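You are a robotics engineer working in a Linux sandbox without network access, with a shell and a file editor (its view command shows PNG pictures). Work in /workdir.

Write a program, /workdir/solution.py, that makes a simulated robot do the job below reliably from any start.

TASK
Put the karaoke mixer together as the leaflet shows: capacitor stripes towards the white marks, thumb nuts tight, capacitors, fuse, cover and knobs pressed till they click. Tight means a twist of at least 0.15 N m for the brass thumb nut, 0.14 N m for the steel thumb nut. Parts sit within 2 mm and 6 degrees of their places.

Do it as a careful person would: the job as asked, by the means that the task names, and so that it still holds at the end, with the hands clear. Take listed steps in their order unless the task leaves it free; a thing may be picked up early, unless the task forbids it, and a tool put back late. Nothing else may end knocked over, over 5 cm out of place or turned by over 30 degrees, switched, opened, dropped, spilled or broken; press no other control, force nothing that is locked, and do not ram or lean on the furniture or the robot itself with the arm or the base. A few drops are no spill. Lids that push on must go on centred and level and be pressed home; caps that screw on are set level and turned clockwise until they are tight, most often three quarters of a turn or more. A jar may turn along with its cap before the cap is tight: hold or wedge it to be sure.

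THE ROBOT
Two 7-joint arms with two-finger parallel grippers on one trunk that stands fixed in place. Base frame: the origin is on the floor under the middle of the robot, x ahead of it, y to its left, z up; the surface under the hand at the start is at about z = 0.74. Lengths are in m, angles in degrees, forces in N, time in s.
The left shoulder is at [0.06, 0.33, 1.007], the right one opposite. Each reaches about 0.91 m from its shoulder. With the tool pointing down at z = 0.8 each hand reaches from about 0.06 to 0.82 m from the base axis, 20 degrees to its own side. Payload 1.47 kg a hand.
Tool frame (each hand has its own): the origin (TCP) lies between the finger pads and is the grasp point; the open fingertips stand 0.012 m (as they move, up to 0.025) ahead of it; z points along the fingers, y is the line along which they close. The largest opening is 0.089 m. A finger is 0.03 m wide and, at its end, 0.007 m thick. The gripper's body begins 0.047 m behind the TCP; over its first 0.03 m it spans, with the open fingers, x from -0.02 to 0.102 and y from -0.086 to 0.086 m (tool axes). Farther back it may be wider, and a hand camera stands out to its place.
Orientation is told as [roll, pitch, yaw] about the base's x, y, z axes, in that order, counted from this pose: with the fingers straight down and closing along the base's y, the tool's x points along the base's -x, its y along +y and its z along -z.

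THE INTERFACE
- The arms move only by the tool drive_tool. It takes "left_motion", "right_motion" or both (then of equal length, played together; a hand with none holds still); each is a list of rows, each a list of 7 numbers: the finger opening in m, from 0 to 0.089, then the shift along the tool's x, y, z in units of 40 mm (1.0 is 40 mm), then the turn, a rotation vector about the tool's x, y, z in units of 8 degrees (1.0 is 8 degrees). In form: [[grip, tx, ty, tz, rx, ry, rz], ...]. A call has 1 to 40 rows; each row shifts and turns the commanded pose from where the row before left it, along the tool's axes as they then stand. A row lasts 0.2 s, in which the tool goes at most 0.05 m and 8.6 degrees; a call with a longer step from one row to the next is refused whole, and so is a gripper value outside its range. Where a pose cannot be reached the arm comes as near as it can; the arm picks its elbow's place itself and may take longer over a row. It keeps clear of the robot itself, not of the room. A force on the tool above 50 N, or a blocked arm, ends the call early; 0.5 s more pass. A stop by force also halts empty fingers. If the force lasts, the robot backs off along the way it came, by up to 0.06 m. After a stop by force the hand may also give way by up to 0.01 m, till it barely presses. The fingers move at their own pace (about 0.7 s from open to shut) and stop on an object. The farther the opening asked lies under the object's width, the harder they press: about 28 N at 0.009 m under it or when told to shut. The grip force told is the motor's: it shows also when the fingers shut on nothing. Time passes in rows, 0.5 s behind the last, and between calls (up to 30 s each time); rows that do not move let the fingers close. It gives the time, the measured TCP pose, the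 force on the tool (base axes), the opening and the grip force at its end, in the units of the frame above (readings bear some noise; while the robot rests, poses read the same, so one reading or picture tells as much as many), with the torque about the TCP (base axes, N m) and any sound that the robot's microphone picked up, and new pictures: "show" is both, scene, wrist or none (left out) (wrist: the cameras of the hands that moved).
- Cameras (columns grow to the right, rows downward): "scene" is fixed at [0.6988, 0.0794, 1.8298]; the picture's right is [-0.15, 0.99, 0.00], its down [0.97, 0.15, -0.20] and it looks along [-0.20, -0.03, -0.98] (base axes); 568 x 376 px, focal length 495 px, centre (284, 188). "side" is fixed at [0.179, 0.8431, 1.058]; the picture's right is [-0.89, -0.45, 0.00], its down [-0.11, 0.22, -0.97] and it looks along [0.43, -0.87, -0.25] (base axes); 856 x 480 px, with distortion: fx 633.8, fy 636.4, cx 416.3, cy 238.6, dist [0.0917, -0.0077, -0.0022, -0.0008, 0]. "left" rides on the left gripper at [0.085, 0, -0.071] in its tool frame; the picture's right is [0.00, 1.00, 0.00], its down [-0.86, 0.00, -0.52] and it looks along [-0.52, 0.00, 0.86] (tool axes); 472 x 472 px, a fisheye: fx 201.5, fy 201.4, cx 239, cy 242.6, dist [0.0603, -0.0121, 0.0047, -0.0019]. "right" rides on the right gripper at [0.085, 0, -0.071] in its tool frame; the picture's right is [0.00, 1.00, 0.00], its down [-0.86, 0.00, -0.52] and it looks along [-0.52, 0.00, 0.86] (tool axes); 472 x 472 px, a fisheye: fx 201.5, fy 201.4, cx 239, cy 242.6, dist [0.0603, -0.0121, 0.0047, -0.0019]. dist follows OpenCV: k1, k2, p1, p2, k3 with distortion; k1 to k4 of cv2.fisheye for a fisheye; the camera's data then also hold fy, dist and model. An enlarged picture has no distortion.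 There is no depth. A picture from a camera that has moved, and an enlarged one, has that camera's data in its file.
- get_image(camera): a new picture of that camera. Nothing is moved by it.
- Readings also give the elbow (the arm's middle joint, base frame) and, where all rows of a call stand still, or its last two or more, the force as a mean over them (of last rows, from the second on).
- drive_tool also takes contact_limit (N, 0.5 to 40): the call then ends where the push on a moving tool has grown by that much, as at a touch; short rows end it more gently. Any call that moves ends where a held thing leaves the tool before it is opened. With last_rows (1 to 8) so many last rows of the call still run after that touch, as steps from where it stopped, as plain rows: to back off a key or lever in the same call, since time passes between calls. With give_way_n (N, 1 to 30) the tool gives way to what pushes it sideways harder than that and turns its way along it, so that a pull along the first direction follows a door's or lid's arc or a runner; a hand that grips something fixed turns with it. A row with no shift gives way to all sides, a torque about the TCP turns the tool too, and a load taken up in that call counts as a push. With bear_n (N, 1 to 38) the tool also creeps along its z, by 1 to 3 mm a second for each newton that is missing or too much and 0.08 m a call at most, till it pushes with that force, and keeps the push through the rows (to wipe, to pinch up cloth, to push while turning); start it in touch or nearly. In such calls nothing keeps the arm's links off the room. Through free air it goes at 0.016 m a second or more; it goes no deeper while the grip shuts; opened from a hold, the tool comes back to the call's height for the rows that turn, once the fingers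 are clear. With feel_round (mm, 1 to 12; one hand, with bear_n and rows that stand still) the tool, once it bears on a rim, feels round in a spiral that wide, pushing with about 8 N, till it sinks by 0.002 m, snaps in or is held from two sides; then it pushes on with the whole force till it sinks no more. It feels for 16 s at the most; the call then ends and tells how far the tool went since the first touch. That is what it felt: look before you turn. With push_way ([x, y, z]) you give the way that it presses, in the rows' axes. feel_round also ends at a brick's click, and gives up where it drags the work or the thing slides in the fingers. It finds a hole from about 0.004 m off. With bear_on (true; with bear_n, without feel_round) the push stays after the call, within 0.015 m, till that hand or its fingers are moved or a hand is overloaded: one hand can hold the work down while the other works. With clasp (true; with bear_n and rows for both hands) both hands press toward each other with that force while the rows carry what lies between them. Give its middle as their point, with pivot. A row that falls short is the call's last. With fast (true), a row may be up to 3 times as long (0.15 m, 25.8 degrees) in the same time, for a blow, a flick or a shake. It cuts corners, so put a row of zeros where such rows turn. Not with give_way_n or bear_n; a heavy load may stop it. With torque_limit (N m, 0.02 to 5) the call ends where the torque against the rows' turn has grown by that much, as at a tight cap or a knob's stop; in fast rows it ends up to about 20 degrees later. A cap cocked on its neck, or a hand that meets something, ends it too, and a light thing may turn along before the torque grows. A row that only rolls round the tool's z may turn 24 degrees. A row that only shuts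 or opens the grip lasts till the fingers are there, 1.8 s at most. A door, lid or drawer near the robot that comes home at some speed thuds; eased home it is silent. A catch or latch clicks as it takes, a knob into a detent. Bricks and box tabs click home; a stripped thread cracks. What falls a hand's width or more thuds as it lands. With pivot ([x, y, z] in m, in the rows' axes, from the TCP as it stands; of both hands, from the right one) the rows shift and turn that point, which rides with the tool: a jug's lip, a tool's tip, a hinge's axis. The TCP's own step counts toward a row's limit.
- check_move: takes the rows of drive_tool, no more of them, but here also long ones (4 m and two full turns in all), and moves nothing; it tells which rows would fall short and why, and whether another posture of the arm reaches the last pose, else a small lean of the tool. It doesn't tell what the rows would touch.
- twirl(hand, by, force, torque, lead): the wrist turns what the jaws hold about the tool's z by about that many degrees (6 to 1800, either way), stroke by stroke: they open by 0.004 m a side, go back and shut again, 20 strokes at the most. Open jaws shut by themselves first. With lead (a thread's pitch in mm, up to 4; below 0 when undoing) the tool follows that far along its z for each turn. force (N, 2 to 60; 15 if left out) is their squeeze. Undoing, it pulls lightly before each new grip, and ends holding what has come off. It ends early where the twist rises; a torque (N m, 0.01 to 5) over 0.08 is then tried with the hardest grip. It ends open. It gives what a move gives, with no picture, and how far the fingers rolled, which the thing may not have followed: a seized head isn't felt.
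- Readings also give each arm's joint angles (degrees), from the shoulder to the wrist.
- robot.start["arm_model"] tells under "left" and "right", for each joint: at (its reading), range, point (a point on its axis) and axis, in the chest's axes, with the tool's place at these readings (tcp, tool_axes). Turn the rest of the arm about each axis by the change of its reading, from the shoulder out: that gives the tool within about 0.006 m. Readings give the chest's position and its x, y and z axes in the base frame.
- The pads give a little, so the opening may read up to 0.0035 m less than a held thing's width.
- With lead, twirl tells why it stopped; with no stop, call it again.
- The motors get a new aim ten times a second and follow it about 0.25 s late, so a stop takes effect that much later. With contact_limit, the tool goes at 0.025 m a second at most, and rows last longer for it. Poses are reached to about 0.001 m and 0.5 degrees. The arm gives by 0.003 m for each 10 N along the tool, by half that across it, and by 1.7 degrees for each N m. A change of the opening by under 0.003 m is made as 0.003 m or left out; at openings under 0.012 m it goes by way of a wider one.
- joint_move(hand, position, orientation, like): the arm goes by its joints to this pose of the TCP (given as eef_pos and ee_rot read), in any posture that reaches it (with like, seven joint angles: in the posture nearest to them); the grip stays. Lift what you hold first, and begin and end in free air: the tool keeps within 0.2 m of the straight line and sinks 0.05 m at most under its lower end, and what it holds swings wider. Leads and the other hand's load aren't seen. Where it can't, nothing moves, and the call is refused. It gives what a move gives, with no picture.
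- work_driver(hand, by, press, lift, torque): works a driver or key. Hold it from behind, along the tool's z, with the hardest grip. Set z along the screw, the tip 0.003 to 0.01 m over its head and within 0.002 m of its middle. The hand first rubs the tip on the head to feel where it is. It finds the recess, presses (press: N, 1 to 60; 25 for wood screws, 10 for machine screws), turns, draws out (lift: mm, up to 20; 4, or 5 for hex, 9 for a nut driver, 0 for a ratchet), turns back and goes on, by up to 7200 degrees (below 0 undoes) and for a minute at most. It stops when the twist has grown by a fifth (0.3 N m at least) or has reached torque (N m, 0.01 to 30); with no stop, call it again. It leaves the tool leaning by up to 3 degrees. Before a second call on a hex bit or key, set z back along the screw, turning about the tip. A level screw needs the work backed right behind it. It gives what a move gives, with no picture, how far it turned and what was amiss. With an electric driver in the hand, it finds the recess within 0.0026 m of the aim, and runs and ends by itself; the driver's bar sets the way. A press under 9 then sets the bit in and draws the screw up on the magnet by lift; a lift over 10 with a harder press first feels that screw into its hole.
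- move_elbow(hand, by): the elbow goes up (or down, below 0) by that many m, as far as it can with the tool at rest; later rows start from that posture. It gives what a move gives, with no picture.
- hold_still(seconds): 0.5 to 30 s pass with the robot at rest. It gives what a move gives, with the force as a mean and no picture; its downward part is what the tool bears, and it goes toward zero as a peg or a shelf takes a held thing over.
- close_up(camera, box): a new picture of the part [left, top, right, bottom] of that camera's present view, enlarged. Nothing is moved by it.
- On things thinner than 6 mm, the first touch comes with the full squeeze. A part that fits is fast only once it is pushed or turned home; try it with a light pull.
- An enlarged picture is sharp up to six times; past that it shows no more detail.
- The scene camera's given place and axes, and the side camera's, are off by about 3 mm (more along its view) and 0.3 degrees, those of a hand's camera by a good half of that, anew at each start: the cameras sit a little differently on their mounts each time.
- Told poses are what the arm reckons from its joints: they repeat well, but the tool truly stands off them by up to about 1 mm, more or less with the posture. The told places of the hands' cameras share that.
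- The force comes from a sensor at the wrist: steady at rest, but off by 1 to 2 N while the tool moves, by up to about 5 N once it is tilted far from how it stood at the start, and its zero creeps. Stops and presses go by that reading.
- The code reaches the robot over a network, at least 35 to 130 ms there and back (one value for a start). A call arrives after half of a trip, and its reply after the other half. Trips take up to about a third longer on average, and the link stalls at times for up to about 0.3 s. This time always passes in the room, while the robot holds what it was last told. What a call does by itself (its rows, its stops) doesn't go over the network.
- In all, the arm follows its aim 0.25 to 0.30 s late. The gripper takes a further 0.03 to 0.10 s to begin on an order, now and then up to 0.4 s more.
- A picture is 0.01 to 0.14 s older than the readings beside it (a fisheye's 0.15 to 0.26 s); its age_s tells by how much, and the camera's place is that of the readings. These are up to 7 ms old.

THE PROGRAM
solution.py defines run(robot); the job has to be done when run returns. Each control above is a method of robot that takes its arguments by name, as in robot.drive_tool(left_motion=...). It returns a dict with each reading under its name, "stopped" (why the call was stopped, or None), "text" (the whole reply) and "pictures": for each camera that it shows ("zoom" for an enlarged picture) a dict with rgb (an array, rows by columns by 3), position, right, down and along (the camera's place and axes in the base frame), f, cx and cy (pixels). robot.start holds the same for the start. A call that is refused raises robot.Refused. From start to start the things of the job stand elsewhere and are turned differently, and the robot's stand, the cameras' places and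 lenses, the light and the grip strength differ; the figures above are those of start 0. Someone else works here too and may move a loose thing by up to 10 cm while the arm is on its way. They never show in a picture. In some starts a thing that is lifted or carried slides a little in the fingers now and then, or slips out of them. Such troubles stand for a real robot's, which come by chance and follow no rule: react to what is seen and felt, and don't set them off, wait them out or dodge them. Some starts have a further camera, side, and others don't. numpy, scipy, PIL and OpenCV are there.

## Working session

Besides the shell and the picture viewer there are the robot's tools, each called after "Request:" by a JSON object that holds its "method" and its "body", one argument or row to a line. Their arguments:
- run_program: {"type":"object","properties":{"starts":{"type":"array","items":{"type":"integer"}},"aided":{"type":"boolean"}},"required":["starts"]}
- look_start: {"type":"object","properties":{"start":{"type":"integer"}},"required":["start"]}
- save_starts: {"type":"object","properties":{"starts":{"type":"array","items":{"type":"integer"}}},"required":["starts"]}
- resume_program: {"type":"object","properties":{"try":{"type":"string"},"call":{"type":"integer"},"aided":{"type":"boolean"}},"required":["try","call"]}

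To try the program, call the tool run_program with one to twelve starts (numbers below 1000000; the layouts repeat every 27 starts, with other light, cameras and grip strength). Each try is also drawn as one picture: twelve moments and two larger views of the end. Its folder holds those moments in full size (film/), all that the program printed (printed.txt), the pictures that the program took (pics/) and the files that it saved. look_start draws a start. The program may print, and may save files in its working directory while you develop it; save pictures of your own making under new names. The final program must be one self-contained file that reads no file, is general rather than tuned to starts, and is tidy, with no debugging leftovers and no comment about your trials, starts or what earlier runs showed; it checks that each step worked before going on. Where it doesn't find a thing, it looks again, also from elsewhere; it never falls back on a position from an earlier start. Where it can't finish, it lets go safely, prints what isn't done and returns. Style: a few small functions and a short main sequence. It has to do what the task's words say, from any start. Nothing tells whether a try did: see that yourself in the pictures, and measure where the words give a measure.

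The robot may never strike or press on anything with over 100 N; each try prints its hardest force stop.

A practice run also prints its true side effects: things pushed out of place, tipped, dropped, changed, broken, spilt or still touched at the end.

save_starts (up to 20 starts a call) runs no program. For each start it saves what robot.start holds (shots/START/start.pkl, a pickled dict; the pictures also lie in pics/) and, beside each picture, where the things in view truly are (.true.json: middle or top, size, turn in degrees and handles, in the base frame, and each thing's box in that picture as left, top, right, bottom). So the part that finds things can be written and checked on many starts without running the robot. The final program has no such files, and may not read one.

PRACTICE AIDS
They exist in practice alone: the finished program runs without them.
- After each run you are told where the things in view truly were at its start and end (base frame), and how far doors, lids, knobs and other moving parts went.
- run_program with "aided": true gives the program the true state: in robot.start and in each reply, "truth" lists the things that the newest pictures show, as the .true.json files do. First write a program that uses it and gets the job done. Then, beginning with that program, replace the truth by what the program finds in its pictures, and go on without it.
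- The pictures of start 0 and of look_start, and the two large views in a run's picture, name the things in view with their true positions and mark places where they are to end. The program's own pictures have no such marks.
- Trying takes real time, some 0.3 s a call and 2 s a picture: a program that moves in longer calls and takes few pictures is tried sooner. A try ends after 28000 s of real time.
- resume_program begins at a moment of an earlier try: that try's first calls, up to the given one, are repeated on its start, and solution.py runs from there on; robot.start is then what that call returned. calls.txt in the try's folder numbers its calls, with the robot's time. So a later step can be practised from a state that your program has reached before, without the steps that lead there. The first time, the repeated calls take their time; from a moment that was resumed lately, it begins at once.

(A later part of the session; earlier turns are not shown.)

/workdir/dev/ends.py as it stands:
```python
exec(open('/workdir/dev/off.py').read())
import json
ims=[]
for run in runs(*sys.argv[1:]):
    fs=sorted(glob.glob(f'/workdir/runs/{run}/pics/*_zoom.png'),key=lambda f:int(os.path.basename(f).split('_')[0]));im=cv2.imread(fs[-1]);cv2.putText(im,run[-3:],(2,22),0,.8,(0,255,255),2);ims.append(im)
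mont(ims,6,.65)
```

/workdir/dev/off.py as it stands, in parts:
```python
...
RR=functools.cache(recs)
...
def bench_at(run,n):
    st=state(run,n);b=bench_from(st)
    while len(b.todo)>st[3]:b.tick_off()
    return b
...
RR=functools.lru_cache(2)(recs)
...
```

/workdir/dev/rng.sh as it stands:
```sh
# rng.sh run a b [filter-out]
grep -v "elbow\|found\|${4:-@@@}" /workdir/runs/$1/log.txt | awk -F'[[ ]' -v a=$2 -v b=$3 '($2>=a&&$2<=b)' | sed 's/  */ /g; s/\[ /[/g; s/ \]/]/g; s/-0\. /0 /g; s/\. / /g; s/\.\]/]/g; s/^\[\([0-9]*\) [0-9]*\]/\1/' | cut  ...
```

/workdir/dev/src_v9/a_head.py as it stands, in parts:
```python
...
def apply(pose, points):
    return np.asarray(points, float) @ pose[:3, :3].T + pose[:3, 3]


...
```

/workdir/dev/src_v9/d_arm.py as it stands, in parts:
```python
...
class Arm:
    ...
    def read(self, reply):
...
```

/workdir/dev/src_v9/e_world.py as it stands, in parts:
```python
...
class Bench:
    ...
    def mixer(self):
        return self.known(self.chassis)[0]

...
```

```bash
cd /workdir && cat src/d_arm.py src/e_world.py
```

```text
# ---------------------------------------------------------------- the arms

DOWN = np.diag([-1.0, 1.0, -1.0, 1.0])
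STILL = [0.0] * 6
CAMERA = block(93.5, 0, 35, 32, -99, -66)
TIP = np.vstack([np.linspace(*ends, 12) for ends in (  # the outline that a wide open fingertip shows to the camera
    ((-14.65, 44.4, 0), (-14.65, 44.4, 8)), ((-10, 44.4, 10.58), (10, 44.4, 10.58)),
    ((15, 47.6, 10.45), (15, 50.8, 10.45)), ((15, 52, 8), (15, 52, 0)))])


def tool_pose(place, yaw, lean=(0, 0, 0)):
    return shift(*place) @ turn(*lean) @ turn(z=yaw) @ DOWN


def yaw_of(poses):
    return bearing([poses[..., 1, 1] - poses[..., 0, 0], -poses[..., 1, 0] - poses[..., 0, 1]])


def lean_of(pose):
    return turn_of(pose @ DOWN @ turn(z=-yaw_of(pose)))


def fingertip(width):
    """How far the fingertips stand ahead of the tool's origin at this opening."""
    return np.interp(width, [0, 20, 30, 50, 70, 88.8], [24.8, 25.6, 25.2, 23, 18.8, 12.4])


def hand(width):
    tip = fingertip(width)
    finger = ((1.1, 29, 2.2, 38.5, 1.7), (4.75, 29.4, 5.1, 38.5, 0.9), (9.6, 29, 4.6, 38.5, 17.5),
              (10, 30, 20, 55, 39), (15, 30, 40, 70, 53), (22 - width / 19, 30, 64 - width / 9.5, 100, 68))
    return [*[block(0, side * (width / 2 + y), broad, thick, tip - start, tip - end)
              for side in (-1, 1) for y, broad, thick, start, end in finger],
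            block(4, 0, 48, 98, -130, -47), block(-42, 0, 24, 34, -118, -81), drum(0, 0, 90, -300, -130)]


@cache
def skin(width):
    """Points all over the hand, closest on the fingers."""
    *blocks, wrist = hand(width)
    points = [faces(solid, 4 if solid.half[1] < 3 else 8) for solid in (*blocks, CAMERA)]
    return np.vstack([*points, rims(wrist, 8)[:, :3]])


class Arm:
    def __init__(self, robot, name):
        self.robot, self.name, self.side = robot, name, 1 if name == "left" else -1
        model = robot.start["arm_model"][name]
        self.shoulder = 1000 * np.add(robot.start["chest position"], model["point"][0])
        self.roll_sense = -np.sign(np.dot(model["axis"][6], model["tool_axes"][2]))
        self.aim = self.home = tool_pose((400, 420 * self.side, 950), 45 * self.side)
        self.opening, self.clicks = 89, 0
        self.read(robot.start)
        self.lens = robot.start["pictures"][name]
        self.mount = inverse(self.pose) @ camera_pose(self.lens)
        self.load = None    # the part in the fingers, with its pose in the tool's frame
        self.source = None  # the pose from which that part was taken
        self.level = None   # how an upright tool stood in the tool's frame when the part was gripped
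        self.shunned = []   # poses at which something went wrong

    def read(self, reply):
        self.pose = shift(*np.multiply(reply[self.name + "_eef_pos"], 1000))
        self.pose[:3, :3] = Rotation.from_euler("xyz", reply[self.name + "_ee_rot"], degrees=True).as_matrix()
        self.pose = self.pose @ DOWN
        self.width = 1000 * reply[self.name + "_gripper_width"]
        self.elbow = np.multiply(reply[self.name + "_elbow"], 1000)
        self.joints = reply[self.name + "_joint angles"]
        self.roll = 180 + self.roll_sense * self.joints[6]
        self.clicks += any(sound in str(reply.get("heard")) for sound in ("snap", "click"))
        return reply

    def roll_at(self, poses):
        """The last joint's angle at these poses: 0 and 360 are its stops, with the camera towards the shoulder."""
        return (yaw_of(poses) - bearing((poses[..., :3, 3] - self.shoulder).T).T) % 360

    def strain(self, poses):
        """A cost that grows near a shunned pose, the end of the reach, the last joint's stops and a straight wrist."""
        axis = poses[..., :3, 2]
        way = poses[..., :3, 3] - 247 * axis - self.shoulder
        stretch = np.hypot(length(np.cross(way, axis)) - 76, (way * axis).sum(-1))
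        twist = abs(self.roll_at(poses) - 180) + 40 * length(axis[..., :2])
        outward = (way * axis)[..., :2].sum(-1) / length(way[..., :2])
        shun = sum(8 * np.exp(-(((poses - pose) * (1, 1, 1, 0.02)) ** 2).sum((-1, -2))) for pose in self.shunned)
        return (shun + np.interp(stretch, [180, 260, 590, 632, 645, 900], [100, 0, 0, 6, 100, 999])
                + np.interp(twist, [0, 145, 163, 173], [0, 1, 8, 100]) + np.interp(outward, [0.66, 0.78], [0, 100]))

    def unflip_wrist(self):
        """Brings a wrist that has folded over back to how it was at first, high above the bench."""
        place, yaw = np.array([480, 300 * self.side, 1020]), 90 * self.side
        self.follow(shift(z=100) @ self.pose, tool_pose(place, yaw))
        self.read(self.robot.joint_move(hand=self.name, position=(place / 1000).tolist(), orientation=[0, 0, yaw],
                                        like=self.robot.start[self.name + "_joint angles"]))
        log("UNFLIPPED", self.joints)

    def raise_elbow(self):
        """Lifts an elbow that has swung aside, as the joints would soon run out of range with it there."""
        way = self.pose[:3, 3] - 247 * self.pose[:3, 2] - self.shoulder
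        if abs(np.cross(way, self.elbow - self.shoulder)[2]) > 50 * length(way[:2]):
            self.read(self.robot.move_elbow(hand=self.name, by=0.2))
            log("elbow", REC.last[self.name + "_joint angles"], self.elbow)

    def path(self, goals, step):
        """Poses that lead through the goals, turning the way that keeps the last joint off its stops."""
        poses = [self.pose]
        roll = self.roll + wrapped(self.roll_at(self.pose) - self.roll)
        for goal in goals:
            start = poses[-1]
            lean, yaw, swing = lean_of(start), yaw_of(start), wrapped(yaw_of(goal) - yaw_of(start))
            roll += swing - bearing(goal[:3, 3] - self.shoulder) + bearing(start[:3, 3] - self.shoulder)
            if not -10 < roll < 370:
                swing, roll = swing + roll % 360 - roll, roll % 360
            way, sway = goal[:3, 3] - start[:3, 3], lean_of(goal) - lean
            count = int(max(length(way) / step, (length(sway) + abs(swing)) / 8.3) + 0.999)
            poses += [tool_pose(start[:3, 3] + way * t, yaw + swing * t, lean + sway * t)
                      for t in np.linspace(0, 1, count + 1)[1:]]
        return poses

    def bulk(self):
        """Points on the hand and on what it holds, in the tool's frame."""
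        return np.vstack([skin(round(max(self.width, self.opening))), *([self.load.region()] if self.load else [])])

    def holds(self):
        return self.width > self.opening + 3

    def drive(self, rows, **options):
        for first in range(0, len(rows), 40):
            motion = [[float(value) for value in (self.opening / 1000, *row)] for row in rows[first:first + 40]]
            reply = self.read(self.robot.drive_tool(**{self.name + "_motion": motion}, **options))
            if self.load and not self.holds():
                raise Setback(f"the {self.load.kind.name} left the fingers")
            if reply["stopped"]:
                break
        return reply

    def follow(self, *goals, step=45, **options):
        poses, self.aim = self.path(goals, step), goals[-1]
        steps = [inverse(a) @ b for a, b in zip(poses, poses[1:])]
        return self.drive([[*(each[:3, 3] / 40), *(turn_of(each) / 8)] for each in steps] + [STILL], **options)

    def move(self, *goals, step=45):
        """Goes through the goals in free air, and makes sure that it arrives."""
        stopped = self.follow(*goals, step=step)["stopped"]
        if not stopped and near(self.pose, goals[-1], 25, 10) and not near(self.pose, goals[-1], 4, 3):
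            self.follow(goals[-1])
        if not near(self.pose, goals[-1], 4, 3):
            if self.joints[5] < 0:
                self.unflip_wrist()
            raise Setback(f"the {self.name} hand did not get to its place")

    def set_fingers(self, opening):
        self.opening = round(np.clip(opening, 0, 89))
        self.drive([STILL])

    def look(self, regions, blockers=()):
        """Enlarged pictures of these regions, each given by some points, once the arm is at rest."""
        self.read(self.robot.hold_still(seconds=0.5))
        blockers = [(hand(self.width), self.pose), *blockers]
        return [View(self.close_up(points), self.pose @ self.mount, blockers) for points in regions]

    def look_at_tips(self):
        """The outline of each wide open fingertip and a view of it, both in the tool's frame."""
        self.set_fingers(89)
        return [(tip, View(self.close_up(apply(self.pose, tip)), self.mount, [])) for tip in (TIP * (1, -1, 1), TIP)]

    def close_up(self, points):
        seen, lens = apply(inverse(self.pose @ self.mount), points), self.lens
        flat = np.clip(seen[:, :2] / np.maximum(seen[:, 2:], 1), -1.3, 1.3)
        square = (flat.max(0) + flat.min(0)) / 2 + CUBE[::2, :2] * np.clip(np.ptp(flat, axis=0).max() / 2, 0.15, 0.85)
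        matrix = np.array([[lens["f"], 0, lens["cx"]], [0, lens["fy"], lens["cy"]], [0, 0, 1]])
        box = np.sort(cv2.fisheye.distortPoints(square[None], matrix, np.array(lens["dist"]))[0], 0)[1:3]
        box = np.clip(box, 0, lens["rgb"].shape[1::-1]).round().astype(int).ravel().tolist()
        return self.robot.close_up(camera=self.name, box=box)["pictures"]["zoom"]


# ---------------------------------------------------------------- the bench

MAP_CORNER, MAP_SIZE = np.array([150, -800]), np.array([1000, 1600])
PLAIN = 0.42     # the least agreement at which a thing counts as seen anywhere
OUTLINED = 0.36  # the same for the mixer, by its edges alone
FAINT = 0.3      # the same for a part at its seat


@dataclass(eq=False)
class Thing:
    kind: Kind
    pose: np.ndarray

    def body(self):
        return self.kind.solids, self.pose

    def region(self, margin=0):
        return apply(self.pose, corners(self.kind.solids) + margin * CUBE)

    def settled(self):
        """Whether it rests on the bench in the usual way."""
        return np.allclose(self.pose[2], (shift(z=BENCH) @ rests(self.kind)[0])[2], atol=0.05)

    def regions(self, margin):
        """What to take pictures of: a small thing as a whole, a long one by halves."""
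        region = self.region(margin)
        halves = [(region + end.mean(0)) / 2 for end in (region[:4], region[4:])]
        return halves if self.kind.long else [region]


def cells(points):
    x, y = (np.clip(points[..., axis] - MAP_CORNER[axis] + 0.5, 0, MAP_SIZE[axis] - 1).astype(int) for axis in (0, 1))
    return x, y


def relief(bodies):
    """A map of the heights of these bodies (solids, pose) over the bench, with a cell for each mm."""
    shapes = [apply(pose, rims(solid, 2)[:, :3] if solid.round else corners([solid]))
              for solids, pose in bodies for solid in solids]
    heights = np.zeros(MAP_SIZE, np.float32)
    for points in sorted(shapes, key=lambda points: points[:, 2].max()):
        hull = cv2.convexHull(np.int32(points[:, 1::-1] - MAP_CORNER[::-1] + 0.5))
        cv2.fillConvexPoly(heights, hull, points[:, 2].max() - BENCH)
    return heights


def overturned(kind):
    return shift(z=corners(kind.solids)[-1, 2]) @ turn(x=180)


def rests(kind, count=4):
    """How a thing of this kind may rest, the usual way first: on its foot, on so many sides, on its top."""
    if kind is LEAFLET:
        return [turn(z=-90) @ turn(x=75)]
    half = corners(kind.solids)[-1]
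    sides = [shift(z=half[k % 2]) @ turn(y=90) @ turn(z=90 * k) for k in range(count) if not kind.long]
    top = [overturned(kind)] if kind in (CAPACITOR, HEAT_SINK, KNOB, BIG_KNOB, RADIO) else []
    return sides if kind is FUSE else [np.eye(4), *sides, *top]


class Bench:
    """The arms, and all that they know of the things before them."""

    def __init__(self, robot):
        self.arms = [Arm(robot, "left"), Arm(robot, "right")]
        self.things, self.backdrop, self.refuted = [], [], []
        self.clutter = np.zeros(MAP_SIZE, np.uint8)
        self.ground = []        # places where things have stood, so that there is bench between them
        self.fallen = set()     # the kinds of which one has left the fingers
        self.todo = list(STEPS)
        self.chassis = CHASSIS  # with all that has been fitted to it
        self.span = 375         # how far the kit spreads along the wall from the middle of its leaflet

    def known(self, kind):
        return [thing for thing in self.things if thing.kind is kind]

    @property
    def mixer(self):
        return self.known(self.chassis)[0]

    def tick_off(self):
        """Notes that the first step is done: its part belongs to the mixer from now on."""
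        step, mixer = self.todo.pop(0), self.mixer
        solids = [solid._replace(middle=tuple(np.add(solid.middle, step.seat))) for solid in step.kind.solids]
        self.chassis = mixer.kind = replace(self.chassis, solids=self.chassis.solids + solids)

    def bodies(self, but=None):
        return [thing.body() for thing in self.things if thing is not but and thing.kind is not LEAFLET] + self.backdrop

    def neighbours(self):
        """The room to leave for other leaflets: along the wall on the right, beyond the last part that lies there."""
        if not self.backdrop:
            return []
        (_, leaflet), (_, ground) = self.backdrop
        x, y, _ = apply(inverse(ground), [thing.pose[:3, 3] for thing in self.things]).T
        self.span = x[y > -50].max(initial=self.span)
        return [(SHEET, leaflet @ shift(self.span + middle)) for middle in (260, 680)]

    def missing(self):
        kinds = [self.chassis, LEAFLET] + [step.kind for step in self.todo]
        for thing in self.things + [arm.load for arm in self.arms if arm.load]:
            kinds.remove(thing.kind)
        return kinds

    def vacant(self, x, y, z):
        """Whether no known thing lies over this point."""
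        return in_sight(self.bodies(), np.array([x, y, 2000]), np.array([[x, y, z + 2]]))[0]

    def doubt(self, thing):
        """What speaks against a find: a close look has refuted it before, it lies oddly, or far from the kit."""
        place = thing.pose[:3, 3]
        refuted = sum(each.kind is thing.kind and length(each.pose[:3, 3] - place) < 15
                      and each.pose[2, :3] @ thing.pose[2, :3] > 0.7 for each in self.refuted)
        return 0.15 * refuted + 0.05 * (not thing.settled()) + max(0, abs(place[1]) - 450) / 1000

    def credible(self, found):
        """Those of these finds (agreement, thing) that are plain and still missing, the surest first."""
        for score, thing in best_first((score - self.doubt(thing), thing) for score, thing in found):
            x, y, z = thing.region().mean(0)
            if score > PLAIN and thing.kind in self.missing() and self.vacant(x, y, BENCH if thing.settled() else z):
                log("found", thing.kind.name, round(score, 2), thing.pose[:3, 3], round(bearing(thing.pose[:, 1]) - 90), thing.settled() or thing.pose[:3, 2] * 57)
                yield thing

    def find(self, kinds, views):
        """Notes the missing things of these kinds that the views show settled on the bench."""
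        found = [(score, Thing(kind, pose)) for kind in dict.fromkeys(self.missing()) if kind in kinds
                 for score, pose in search(kind, rests(kind)[0], BENCH, views, self.vacant)]
        for thing in self.credible(found):
            self.things.append(thing)
            self.ground += list(thing.region()[:, :2])
            bodies = [thing.body()]
            if thing.kind is LEAFLET:
                bodies = self.backdrop = [(SHEET, thing.pose), (WALL, thing.pose @ turn(x=-75))]
            for view in views:
                view.block(bodies)

    def find_fallen(self, kind, views):
        """Notes a thing that may also lie on its side, on other things or aslant, if half of the views show it."""
        def possible(x, y, z):
            borne = x > front if z < BENCH + 8 else not self.vacant(x, y, z - 9 - max(kind.solids[0].half) / 5)
            shown = np.mean([view.inside(view.project((x, y, z))) for view in views]) >= 0.5
            return borne and shown and self.vacant(x, y, z)

        front = np.min(self.ground, 0)[0] - 50
        ways = product(rests(kind, 4 // (kind.symmetry or 4)), np.arange(BENCH, BENCH + 50, 6))
        found = best_first(each for rest, floor in ways for each in search(kind, rest, floor, views, possible)[:2])
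        for _, level in found[:6]:
            score, aslant = tumble(kind, level, views)
            if near(aslant, level, 50, 50):
                found.append((score - 0.06, aslant))  # a freer fit always agrees a little better
        self.things += islice(self.credible((score, Thing(kind, pose)) for score, pose in found), 1)

    def find_clutter(self, views):
        """Notes where the views show something other than the bench, the known things and their shadows."""
        places = grid(750, 4) + (640, 0, BENCH)
        seen, bare = np.zeros((2, len(places)), bool)
        for view in views:
            shown = np.flatnonzero(view.inside(view.project(places)))
            shown = shown[view.unblocked(places[shown])]
            columns, rows = view.project(places[shown]).astype(int).T
            contrast = cv2.morphologyEx(np.log(view.rgb[..., 1] + 10), cv2.MORPH_GRADIENT, np.ones((5, 5)))
            seen[shown] = True
            bare[shown] |= ((contrast < 0.13) & (view.likeness("pale") > 0.5))[rows, columns]
        self.clutter[:] = 0
        self.clutter[cells(places[seen & ~bare])] = 1
        heights = np.minimum(relief(self.bodies()), 50)
        shaded = (cv2.dilate(heights, np.ones((19, 19))) > 0) | (cv2.blur(heights, (71, 71)) > 6)
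        specks = cv2.boxFilter(self.clutter, -1, (21, 21), normalize=False) < 9
        self.clutter = cv2.dilate(self.clutter * ~(shaded | specks), np.ones((13, 13)))


class Terrain:
    """The obstacles on the bench, with ever wider margins around them."""

    def __init__(self, bench, but=None):
        self.heights, self.clutter = relief(bench.bodies(but) + bench.neighbours()), bench.clutter
        self.ground = bench.ground
        self.margins = [(cv2.dilate(self.heights, cv2.getStructuringElement(cv2.MORPH_ELLIPSE, (size, size))), cost)
                        for size, cost in ((1, 12), (5, 6), (11, 2), (23, 0.6))]

    def has_room(self, kind, pose):
        """Whether a thing of this kind stays clear of all others at this pose."""
        low, high = corners(kind.solids)[[0, -1]]
        where = cells(apply(pose, np.mgrid[low[0]:high[0]:30j, low[1]:high[1]:15j, low[2]:high[2]:2j].T))
        return not ((self.margins[1][0][where] > 1) | (self.clutter[where] > 0)).any()

    def clash(self, poses, points):
        """A cost that grows as these points of a hand or a part near an obstacle, for each of its poses."""
        poses = np.float32(shift(z=-BENCH) @ poses)
        places = np.float32(points) @ poses[:, :3, :3].swapaxes(1, 2) + poses[:, None, :3, 3]
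        where, heights = cells(places), places[..., 2]
        costs = sum(cost * np.sqrt(np.maximum(tops[where] - heights, 0).max(1)) for tops, cost in self.margins)
        return costs + np.sqrt((self.clutter[where] * (heights < 35)).sum(1))
```

```bash
cd /workdir && cat src/f_plan.py src/g_grasp.py
```

```text
# ---------------------------------------------------------------- getting about

CRUISE = BENCH + 60  # nothing on the bench stands as high


def raised(pose, points):
    return shift(z=max(0, CRUISE - apply(pose, points)[:, 2].min())) @ pose


def lift(arm):
    if apply(arm.pose, arm.bulk())[:, 2].min() < CRUISE - 3:
        arm.move(raised(arm.pose, arm.bulk()), step=15)


def travel(bench, arm, goal):
    """Parks the other arm, then goes up, across and gently down to the goal, round whatever stands in the way."""
    def route(limit, lean):
        bends = [tool_pose((min(end[0, 3], limit), *end[1:3, 3]), yaw_of(end), lean * lean_of(end))
                 for end in (arm.pose, goal)]
        return np.array([raised(pose, points) for pose in arm.path([*bends, goal], 25 if arm.load else 40)])

    other = bench.arms[arm.side > 0]
    if goal is not arm.home and not near(other.pose, other.home, 20, 20):
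        travel(bench, other, other.home)
    lift(arm)
    arm.raise_elbow()
    points, terrain = arm.bulk(), Terrain(bench)
    routes = [route(limit, lean) for lean in (1, 0.4) for limit in range(950, 400, -60)]
    way = min(routes, key=lambda poses: (terrain.clash(poses, points) + arm.strain(poses) / 10 + 0.5).sum())
    arm.move(*way[1:], *[goal + share * (way[-1] - goal) for share in (0.9, 0.6, 0.3, 0.1, 0)])


def overlook(bench, x, y, regions, but=None):
    """Views of these regions from high above this place on the bench, by an empty hand, best that on their side."""
    arm = min(bench.arms, key=lambda arm: (bool(arm.load), -arm.side * regions[0][:, 1].mean()))
    place = np.clip(x, 400, 640), np.clip(y, -425, 425) + 135 * arm.side, 1060
    arm.opening = 89
    travel(bench, arm, tool_pose(place, 90 * arm.side, (-15 * arm.side, 0, 0)))
    return arm.look(regions, bench.bodies(but))


def survey(bench, x):
    """Looks over the whole bench, along a line at this x, for all that is missing."""
    views = []
    for y in (425, 250, 75, -425, -250, -75):
        views += overlook(bench, x, y, [(middle, y, BENCH) + CUBE * (165, 165, 0) for middle in (535, 785)])
    bench.find([bench.chassis], views)
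    if bench.things and not bench.backdrop:
        bench.find([FACE_PLATE, COVER], views)
        bench.find([LEAFLET], views)
    if bench.backdrop:
        bench.find([FACE_PLATE, COVER, BOARD, TRANSFORMER], views)
        if DISC in bench.missing():  # its hub may have passed for a nut
            bench.things = [thing for thing in bench.things if thing.kind is not STEEL_NUT]
        bench.find(set(bench.missing()) - {STEEL_NUT}, views)
        bench.find([STEEL_NUT], views)
        bench.find_clutter(views)


def look_around(bench, thing, sides):
    """Views of the bench all round a thing's place, from above these shifts of it."""
    regions = [(*region.mean(0)[:2], BENCH) + CUBE * (135, 135, 0) for region in thing.regions(40)]
    return [view for side in sides for view in overlook(bench, *thing.pose[:2, 3] + side, regions)]


def look_for_fallen(bench, thing):
    bench.fallen.add(thing.kind)
    bench.find_fallen(thing.kind, look_around(bench, thing, [(0, -150), (0, 150), (-200, 0)]))


def look_for(bench, kind):
    """A thing of this kind. If none is known, looks over the bench from three distances, then for a fallen one."""
    for x in (640, 520, 580):
        if not bench.known(kind):
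            survey(bench, x)
    for y in (0, -270, 270):
        if not bench.known(kind) and bench.backdrop and bench.known(bench.chassis):
            look_for_fallen(bench, Thing(kind, shift(y=y) @ bench.mixer.pose))
    if bench.known(kind):
        return bench.known(kind)[-1]
    if not any(thing.kind is kind for thing in bench.refuted):
        raise DeadEnd(f"no {kind.name} is to be seen")
    bench.refuted.clear()  # a close look may have been misled by glare
    return look_for(bench, kind)


def recheck(bench, thing):
    """Forgets a thing that is no longer seen at its place, and looks for it anew."""
    bench.things.remove(thing)
    if thing.kind is not bench.chassis:
        bench.refuted.append(thing)
    if thing.kind in bench.fallen:
        look_for_fallen(bench, thing)
    else:
        bench.find([thing.kind], look_around(bench, thing, [(0, 0)]))


def calibrate(bench):
    """Finds how each hand's camera truly sits on its mount, from the fingertips seen before two backgrounds."""
    for arm in bench.arms:
        sights, error = arm.look_at_tips(), 0 * UP
        travel(bench, arm, arm.home)
        sights += arm.look_at_tips()
        for step in (1, 0.5, 0.25, 0.1):
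            shifts = error + lattice(10, step)
            error = shifts[sum(view.darkness(tip, shifts, step) for tip, view in sights).argmax()]
        arm.mount = shift(*-error) @ arm.mount
        log("calibrated", arm.name, error, [view.darkness(tip, error[None], 0.3)[0].round(2) for tip, view in sights])


# ---------------------------------------------------------------- choosing a grasp

Grasp = namedtuple("Grasp", "tool width approach opening cost")  # the tool's poses are in the part's frame
Plan = namedtuple("Plan", "cost arm grasp goal direct")
NO_PLAN = Plan(np.inf, None, None, None, False)
PITCHES = (0, -1, 1, -4, 4, -8, 8, -15, 15, -22, 22, -30, 30, 40, 48, 56, 60, 64)
RELAY = 22  # the cost of setting a part down on the way


def upright(pose):
    return pose[2, 2] > 0.7


def tilt(tools):
    return np.degrees(np.arccos(np.clip(-tools[:, 2, 2], -1, 1)))


def pinches(part):
    """How the fingers can close on a part: a frame at the grip point with z upwards, and the width along its y."""
    kind, pose, top = part.kind, part.pose, corners(part.kind.solids)[-1, 2]
    if abs(pose[2, 2]) > 0.7:
        base = shift(*kind.grip) if upright(pose) else overturned(kind) @ shift(z=max(2, top - 18))
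        return [(base @ turn(z=yaw), kind.spans[yaw % 180 == 0]) for yaw in range(0, 360, 90 if kind.symmetry else 15)]
    place = *apply(pose, 0.75 * top * UP)[:2], part.region()[:, 2].min() + 0.2
    base = inverse(pose) @ shift(*place) @ turn(z=bearing(pose[:, 2]))
    across = [(base @ turn(z=yaw), kind.spans[int(abs(pose[2, 0]) > 0.7)]) for yaw in (0, 180)]
    return across + [(base @ shift(-top / 4) @ turn(z=yaw), top) for yaw in (90, 270)]


def stances(part, width, rough):
    """How the hand may come down on a part: (skew, shift of the fingers, opening).

    Askew it reaches farther and keeps off what stands close behind, but only wide parts then stay true in the grip."""
    yield 0, (0, 0, 0), width + 9
    yield 0, (0, 0, 0), width + 5
    if width > 50:
        for way, skew, play in product((-1, 1), range(0, 25 if rough else 13, 4), (9, 21, 33)):
            angle = np.radians(skew)
            opening = min((width + play) / np.cos(angle) + 8 * angle, 89)
            rise = fingertip(width) - fingertip(opening) + opening / 2 * angle
            up = min(0, 10 - rise)
            aside = (opening / np.cos(angle) - width - 9) / 2 - (15 - up) * np.tan(angle)
            if rise + width / 2 * angle < part.kind.grip[2] + 10:
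                for along in (0, -55, 55) if rough else (0,):
                    yield way * skew, (along, way * aside, up), opening
    elif rough and part.kind.symmetry and upright(part.pose):
        for skew in (-20, -14, -8, 8, 14, 20):
            opening = width + 9 + 0.5 * abs(skew)
            yield skew, (0, 0, opening / 2 * abs(np.radians(skew))), opening


def grasps(part, rough=False):
    """The ways to take a part, with the lowest corner of the fingers a little past its grip point."""
    for level, width in (pinch for pinch in pinches(part) if pinch[1]):
        for (skew, (along, aside, up), opening), pitch in product(stances(part, width, rough), PITCHES):
            side, by_edge, narrow = np.sign(pitch), abs(pitch) == 1, opening < width + 9
            past = 5 if by_edge else 1.5 / max(np.tan(np.radians(abs(pitch))), 0.1)
            tool = shift(side * past) @ turn(y=pitch) @ shift(-15 * side, 0, fingertip(width)) @ DOWN
            shut, approach = shift(along, 0, up) @ turn(x=-0.7 * skew), shift(along, aside, up) @ turn(x=-skew)
            cost = 0.1 * abs(along) + 0.2 * abs(aside) + 0.6 * abs(skew) + 4 * by_edge + 7 * narrow
            yield Grasp(level @ shut @ tool, width, level @ approach @ tool, round(opening), cost)


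def picks(bench, terrain, part, ways, goals, lean):
    """The cheapest (cost, arm, grasp) that take the part and lean the hand so much at most at one of the goals."""
    found = []
    for grasp, arm in product(ways, bench.arms):
        pick = (part.pose @ grasp.approach)[None]
        if (tilt(goals @ grasp.tool) < lean).any() and (strain := arm.strain(pick)[0]) < 100:
            change = np.tanh(length(turn_of(inverse(arm.pose) @ pick[0])) / 30)
            found.append((grasp.cost + strain + change + terrain.clash(pick, skin(grasp.opening))[0], arm, grasp))
    return sorted(found, key=lambda each: each[0])[:120]


def plans(bench, terrain, part, ways, goals, lean):
    """For each goal the cheapest plan that brings the part there by one of these grasps."""
    best = [NO_PLAN] * len(goals)
    for start, arm, grasp in picks(bench, terrain, part, ways, goals, lean):
        places = goals @ grasp.tool
        costs = start + arm.strain(places) + 0.2 * tilt(places)
        for k in np.flatnonzero(costs < [min(plan.cost, 100) for plan in best]):
            cost = costs[k] + terrain.clash(places[[k]], skin(round(grasp.width) + 7))[0]
            best[k] = cheapest([best[k], Plan(cost, arm, grasp, goals[k], False)])
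    return sorted((plan for plan in best if plan.arm), key=lambda plan: plan.cost)


def cheapest(some):
    return min(some, key=lambda plan: plan.cost, default=NO_PLAN)


def seat_plan(bench, terrain, part, step):
    seats = np.array([bench.mixer.pose @ shift(*step.seat) @ turn(z=360 * k / step.turns) for k in range(step.turns)])
    return cheapest(plans(bench, terrain, part, grasps(part), seats, step.lean))._replace(direct=True)


def free_poses(terrain, kind, rest):
    """Poses at which a part could be set down on the bare bench to rest in this way, within easy reach."""
    room = cv2.distanceTransform(np.uint8(terrain.heights + terrain.clutter == 0), cv2.DIST_L2, 3)
    spots = np.array(sorted(grid(440, 35), key=length)) + (520, 0, BENCH)
    spots = spots[(room[cells(spots)] > 38) & (Delaunay(terrain.ground).find_simplex(spots[:, :2]) >= 0)]
    poses = (shift(*spot) @ turn(z=yaw) @ rest for spot in spots for yaw in range(0, 360, 30))
    return np.reshape(list(islice((pose for pose in poses if terrain.has_room(kind, pose)), 120)), (-1, 4, 4))


def relay_plan(bench, terrain, part, step, best):
    """The cheaper of this plan and one that brings the part to a place from which its seat is easy to reach."""
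    ways = grasps(part, rough=True) if best.cost > RELAY + 5 else []
    for plan in plans(bench, terrain, part, ways, free_poses(terrain, part.kind, rests(part.kind)[0]), 65):
        if RELAY + plan.cost + 5 < best.cost:
            onward = seat_plan(bench, terrain, Thing(part.kind, plan.goal), step)
            best = cheapest([best, plan._replace(cost=RELAY + plan.cost + onward.cost)])
    return best


def lay_plans(bench, terrain, part, rest):
    """Plans that lay a fallen part on the bare bench to rest in this way; the fingers may touch down first."""
    goals = shift(z=4) @ free_poses(terrain, part.kind, rest)
    found = plans(bench, terrain, part, grasps(part, rough=True), goals, 65)
    return [plan._replace(goal=shift(z=-4) @ plan.goal) for plan in found]


def rescue_plan(bench, terrain, part, best):
    """The cheapest of this plan, one that rights a fallen part, and one that lays it so that it can be righted."""
    usual, *others = rests(part.kind)
    best, headings = cheapest([best, *lay_plans(bench, terrain, part, usual)]), []
    stages = [plan for rest in others for plan in lay_plans(bench, terrain, part, rest)]
    for plan in sorted(stages, key=lambda plan: plan.cost):
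        if RELAY + plan.cost + 5 < best.cost and all(heading @ plan.goal[:3, 2] < 0.9 for heading in headings):
            headings.append(plan.goal[:3, 2])
            onward = cheapest(lay_plans(bench, terrain, Thing(part.kind, plan.goal), usual))
            best = cheapest([best, plan._replace(cost=RELAY + plan.cost + min(onward.cost, 2 * RELAY))])
    return best


def choose(bench, part, step):
    """A plan that brings the part to its seat, or a stage nearer. The first grip on a fallen part is inexact."""
    terrain = Terrain(bench, part)
    best = seat_plan(bench, terrain, part, step)
    if part.settled():
        best = relay_plan(bench, terrain, part, step, best)
    else:
        best = rescue_plan(bench, terrain, part, best._replace(cost=best.cost + 15))
    if best.cost > 100 + 2 * RELAY:
        recheck(bench, part)
        raise Setback("no hand can get at it")
    log("plan", best.arm.name, round(best.cost, 1), "direct" if best.direct else (best.goal[:3, 3], round(best.goal[2, 2])), "yaw", round(yaw_of(part.pose @ best.grasp.tool)), round(yaw_of(best.goal @ best.grasp.tool)), "lean", lean_of(part.pose @ best.grasp.approach)[:2], best.grasp.opening)
    return best


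def pull_plan(bench):
    """A plan that draws the chassis to where an upright hand reaches all studs; None if it does so now."""
    def strain(pose):
        studs = [apply(pose, step.seat) + 30 * UP for step in STEPS if step.torque]
        return sum(min(arm.strain(tool_pose(stud, 180)) for arm in bench.arms) for stud in studs)

    mixer, terrain, rim = bench.mixer, Terrain(bench, bench.mixer), rims(CHASSIS.solids[0], 4)[:, :3]
    goals = np.array([shift(*way) @ mixer.pose @ turn(z=yaw) for way in grid(42, 7) for yaw in (-8, 0, 8)])
    goals = goals[[strain(goal) + RELAY < strain(mixer.pose) and terrain.has_room(CHASSIS, goal) for goal in goals]]
    best = cheapest(plan._replace(cost=plan.cost + strain(plan.goal) + terrain.clash(plan.goal[None], rim)[0])
                    for plan in plans(bench, terrain, mixer, grasps(mixer), goals, 30))
    return best if best.cost < 100 else None
```

```bash
cd /workdir && sh dev/rng.sh 037_start267 270 372
```

```text
274 mixer 0.59 [-0.1 0.2 -0] 0.2
274 CHECK fuse 0 [0 -0.1 0.3] [0 0 0.2] 0.6
274 ===== heat sink 
274 plan right 1.5 direct yaw -157 -90 lean [0 -0] 43
277 inspect heat sink 0.77 [2.3 0 -0] -0.3
277 plan right 1.5 direct yaw -157 -90 lean [1.6 -3.7] 43
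279 at pick [-0.8 -0.1 -0.3]
280 gripped 34.1 34
282 at grip 0 [0.1 0 0] [0 0 -0] 0.71 34.1
284 > drive_tool stopped in row 9 (right hand): the held thing left the tool; the commanded pose is now the measured one
284 SETBACK the heat sink left the fingers
294 ===== heat sink 
294 plan right 40.7 (array([695., -35., 757]), 0) yaw 161 90 lean [-19.1 -56.9] 35
297 inspect heat sink 0.78 [2.5 1.2 -0] 1.2
297 plan right 39.7 (array([695., -35., 757]), 0) yaw 163 90 lean [-17.9 -57.3] 35
299 at pick [-1.5 -0.4 0.8]
300 gripped 26.0 26
304 lowered [0.6 -0.9 13.5]
306 plan left 10.3 (array([555., 210., 740]), 1) yaw 90 150 lean [-56 0] 35
312 inspect heat sink 0.74 [1 -2.3 0] -0.2
312 plan left 9.0 (array([555., 210., 740]), 1) yaw 90 150 lean [-56 0.2] 35
314 at pick [-0.4 -0.4 0.3]
315 gripped 26.0 26
319 lowered [0.6 -0.5 10.6]
321 plan left 2.1 direct yaw 150 -180 lean [-2 -3.5] 35
325 inspect heat sink 0.84 [0.4 -0.4 0] -0.1
325 plan left 1.2 direct yaw 150 -180 lean [-2 -3.5] 35
327 at pick [-0.1 0 -0.2]
328 gripped 26.0 26
330 at grip 0 [0.1 0 -0] [0 0 -0] 0.71 26.0
333 > drive_tool left hand out of reach, approached as far as the arm can: row 12 (row 12: joint 1 at its end (1 is at the shou
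333 SETBACK the left hand did not get to its place
336 lowered [-0.2 -0.5 10]
338 ===== heat sink 
338 plan left 2.3 direct yaw 180 0 lean [0 4] 35
342 inspect heat sink 0.86 [-0.4 -0.3 0] 0.2
342 plan left 2.0 direct yaw -180 0 lean [0 4] 35
344 at pick [-0.1 -0.7 0.7]
345 gripped 26.0 26
347 at grip 0 [0.4 0 -0] [0 0 0] 0.75 26.0
350 > drive_tool left hand out of reach, approached as far as the arm can: row 22 (row 22: joint 1 at its end (1 is at the shou
350 SETBACK the left hand did not get to its place
353 lowered [0.1 -0.1 19.6]
355 ===== heat sink 
355 plan left 3.0 direct yaw 90 90 lean [-4 0] 43
359 inspect heat sink 0.79 [0.4 0.3 0] -0.4
359 plan left 2.1 direct yaw 90 90 lean [-4 0] 43
361 at pick [0.7 0.3 0.4]
362 gripped 34.1 34
364 at grip 0 [0.2 0 -0] [0 0 -0] 0.76 34.1
367 > drive_tool left hand out of reach, approached as far as the arm can: row 12 (row 12: joint 1 at its end (1 is at the shou
367 SETBACK the left hand did not get to its place
370 lowered [-0.2 -0.3 10.2]
372 ===== heat sink 
372 plan left 2.4 direct yaw 180 -90 lean [0 4] 43
```

```bash
cd /workdir && cat > /tmp/a.py <<'E'
exec(open('dev/off.py').read())
R=RR('037_start267')
m=R[0][2]['arm_model']['left']
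for k in m: print(k,np.round(m[k],3).tolist())
print(R[0][2]['chest position'],R[0][2]['chest axes'])
for n in (331,332,333,349,350,367,384,401):
    print(n,R[n][0],R[n][2].get('left_eef_pos'),R[n][2].get('left_ee_rot'),R[n][2].get('left_joint angles'),R[n][2].get('left_elbow'))
print(R[333][2]['text'][:900])
b=bench_at('037_start267',333);print(b.mixer.pose, apply(b.mixer.pose,(82,33,10)))
E
python3 /tmp/a.py; grep "plan \|SETBACK" runs/037_start267/log.txt | tail -36 | cut -c1-110 | awk 'NR%3==2'
```

```text
at [120.15, -32.22, -97.4, 101.53, -32.98, 76.28, -149.82]
range [[-175.0, 175.0], [-116.0, 118.0], [-175.0, 175.0], [-3.0, 181.0], [-175.0, 175.0], [-95.0, 178.0], [-175.0, 175.0]]
point [[0.06, 0.33, 0.0], [0.06, 0.33, 0.0], [0.138, 0.465, 0.248], [0.186, 0.444, 0.244], [0.509, 0.306, 0.226], [0.509, 0.306, 0.226], [0.574, 0.267, 0.13]]
axis [[0.0, 0.0, -1.0], [0.865, -0.502, 0.0], [-0.268, -0.461, -0.846], [0.31, 0.79, -0.529], [-0.84, 0.488, 0.236], [0.502, 0.865, 0.0], [-0.001, 0.0, 1.0]]
[306 890] plan left 10.3 (array([555., 210., 740.]), 1) yaw 90 150 lean [-56.   0.] 35
[325 929] plan left 1.2 direct yaw 150 -180 lean [-2.  -3.5] 35
[342 955] plan left 2.0 direct yaw -180 0 lean [-0.  4.] 35
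[359 987] plan left 2.1 direct yaw 90 90 lean [-4.  0.] 43
[376 1014] plan left 2.1 direct yaw 180 -90 lean [0. 4.] 43
[393 1040] plan left 9.1 direct yaw 179 90 lean [-0. -4.] 43
[410 1066] plan left 9.6 direct yaw 179 -90 lean [0. 4.] 43
[427 1094] plan left 9.6 direct yaw 90 -180 lean [-4.  0.] 35
[444 1120] plan left 10.1 direct yaw -179 0 lean [-0.1  4. ] 35
[461 1150] plan left 16.6 direct yaw 180 -180 lean [-0. -4.] 35
[478 1177] plan left 17.5 direct yaw 180 0 lean [0. 4.] 35
[495 1209] plan left 17.4 direct yaw 90 90 lean [-4.  0.] 43Traceback (most recent call last):
  File "/tmp/a.py", line 4, in <module>
    for k in m: print(k,np.round(m[k],3).tolist())
                        ~~~~~~~~^^^^^^^^
    return _wrapfunc(a, 'round', decimals=decimals, out=out)
    return _wrapit(obj, method, *args, **kwds)
    result = getattr(arr, method)(*args, **kwds)
numpy._core._exceptions._UFuncOutputCastingError: Cannot cast ufunc 'multiply' output from dtype('float64') to dtype('bool') with casting rule 'same_kind'
```

```bash
cd /workdir && sed -i '/^for k in m/d' /tmp/a.py && python3 /tmp/a.py; python3 dev/ends.py 037_start267 >/dev/null 2>&1; ls runs/037_start267 runs/037_start267/film
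```

```text
[-0.0, -0.0, 1.0071] [[1.0, -0.0002, 0.0], [0.0002, 1.0, 0.0], [0.0, 0.0, 1.0]]
331 drive_tool [0.5542, 0.2106, 0.8399] [0.2, 4.1, 150.0] [134.9, -29.3, -118.1, 120.4, -34.6, 46.1, 7.2] [0.2091, 0.414, 1.2509]
332 move_elbow [0.5542, 0.2102, 0.84] [0.2, 4.2, 150.0] [170.4, -15.8, -156.6, 122.2, -7.6, 39.6, -11.5] [0.1881, 0.3299, 1.276]
333 drive_tool [0.5937, -0.0603, 0.8399] [0.0, 3.9, 178.0] [175.5, -80.2, -90.4, 72.7, -84.0, 90.9, 66.2] [0.3521, 0.3001, 1.0568]
349 move_elbow [0.591, 0.2108, 0.8402] [-0.2, -3.8, 179.9] [172.4, -26.8, -157.3, 104.4, -11.4, 54.9, 20.0] [0.2369, 0.3329, 1.247]
350 drive_tool [0.5965, -0.0547, 0.8387] [-0.9, -3.2, 16.3] [175.2, -79.9, -91.1, 72.3, -83.1, 90.8, -96.3] [0.3519, 0.3021, 1.0581]
367 drive_tool [0.5976, -0.0618, 0.8388] [0.1, 4.0, 89.9] [175.5, -76.4, -96.9, 70.0, -73.0, 84.8, -25.8] [0.3491, 0.3012, 1.0697]
384 drive_tool [0.5977, -0.0607, 0.8382] [0.0, -3.7, -95.2] [175.4, -80.4, -91.3, 69.3, -78.7, 89.0, 149.6] [0.3521, 0.3009, 1.0551]
401 drive_tool [0.5973, -0.064, 0.8406] [-0.2, 4.0, 94.8] [175.3, -77.8, -94.6, 70.3, -75.8, 86.0, -20.1] [0.3511, 0.3009, 1.0649]
time_s: 940.2
left_eef_pos: [0.5937, -0.0603, 0.8399]
left_ee_rot: [0.0, 3.9, 178.0]
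left_force: [-0.8, -0.7, -0.5]
left_moment: [0.08, -0.11, -0.01]
left_gripper_width: 0.026
left_finger_force: 28.0
left_joint angles: [175.5, -80.2, -90.4, 72.7, -84.0, 90.9, 66.2]
left_elbow: [0.3521, 0.3001, 1.0568]
left hand out of reach, approached as far as the arm can: row 12 (row 12: joint 1 at its end (1 is at the shoulder); short by 0.02 m and 2.0 degrees)
right_eef_pos: [0.4012, -0.421, 0.95]
right_ee_rot: [0.0, -0.2, -44.9]
right_force: [0.4, -0.1, 0.3]
right_moment: [0.0, 0.06, -0.01]
right_gripper_width: 0.0341
right_finger_force: 0.0
right_joint angles: [-148.0, 29.8, 138.0, 140.4, -21.8, 64.2, -131.2]
right_elbow: [-0.0159, -0.4191, 1.2809]
left joints allow a turn about the tool's z of: [240.0, -100.0]
chest position: [-0.0, -0.0001, 1.0071]
chest axes: [[1.0, 0.0001, 0.0], [-0.0001, 1.0,
[[  0.     1.    -0.   565.39]
 [ -1.     0.    -0.     1.97]
 [ -0.     0.     1.   740.  ]
 [  0.     0.     0.     1.  ]] [598.68 -79.92 750.  ]
runs/037_start267:
calls.txt
film
film.png
log.txt
pics
printed.txt
rec.pkl
solution.py
state0045.pkl
state0067.pkl
state0091.pkl
state0112.pkl
state0142.pkl
state0144.pkl
state0200.pkl
state0227.pkl
state0250.pkl
state0274.pkl
state0294.pkl
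state0338.pkl
state0355.pkl
state0372.pkl
state0389.pkl
state0406.pkl
state0423.pkl
state0440.pkl
state0457.pkl
state0474.pkl
state0491.pkl

runs/037_start267/film:
00_0s.png
01_21s.png
02_78s.png
03_107s.png
04_134s.png
05_169s.png
06_311s.png
07_474s.png
08_641s.png
09_810s.png
10_1021s.png
11_1240s.png
```

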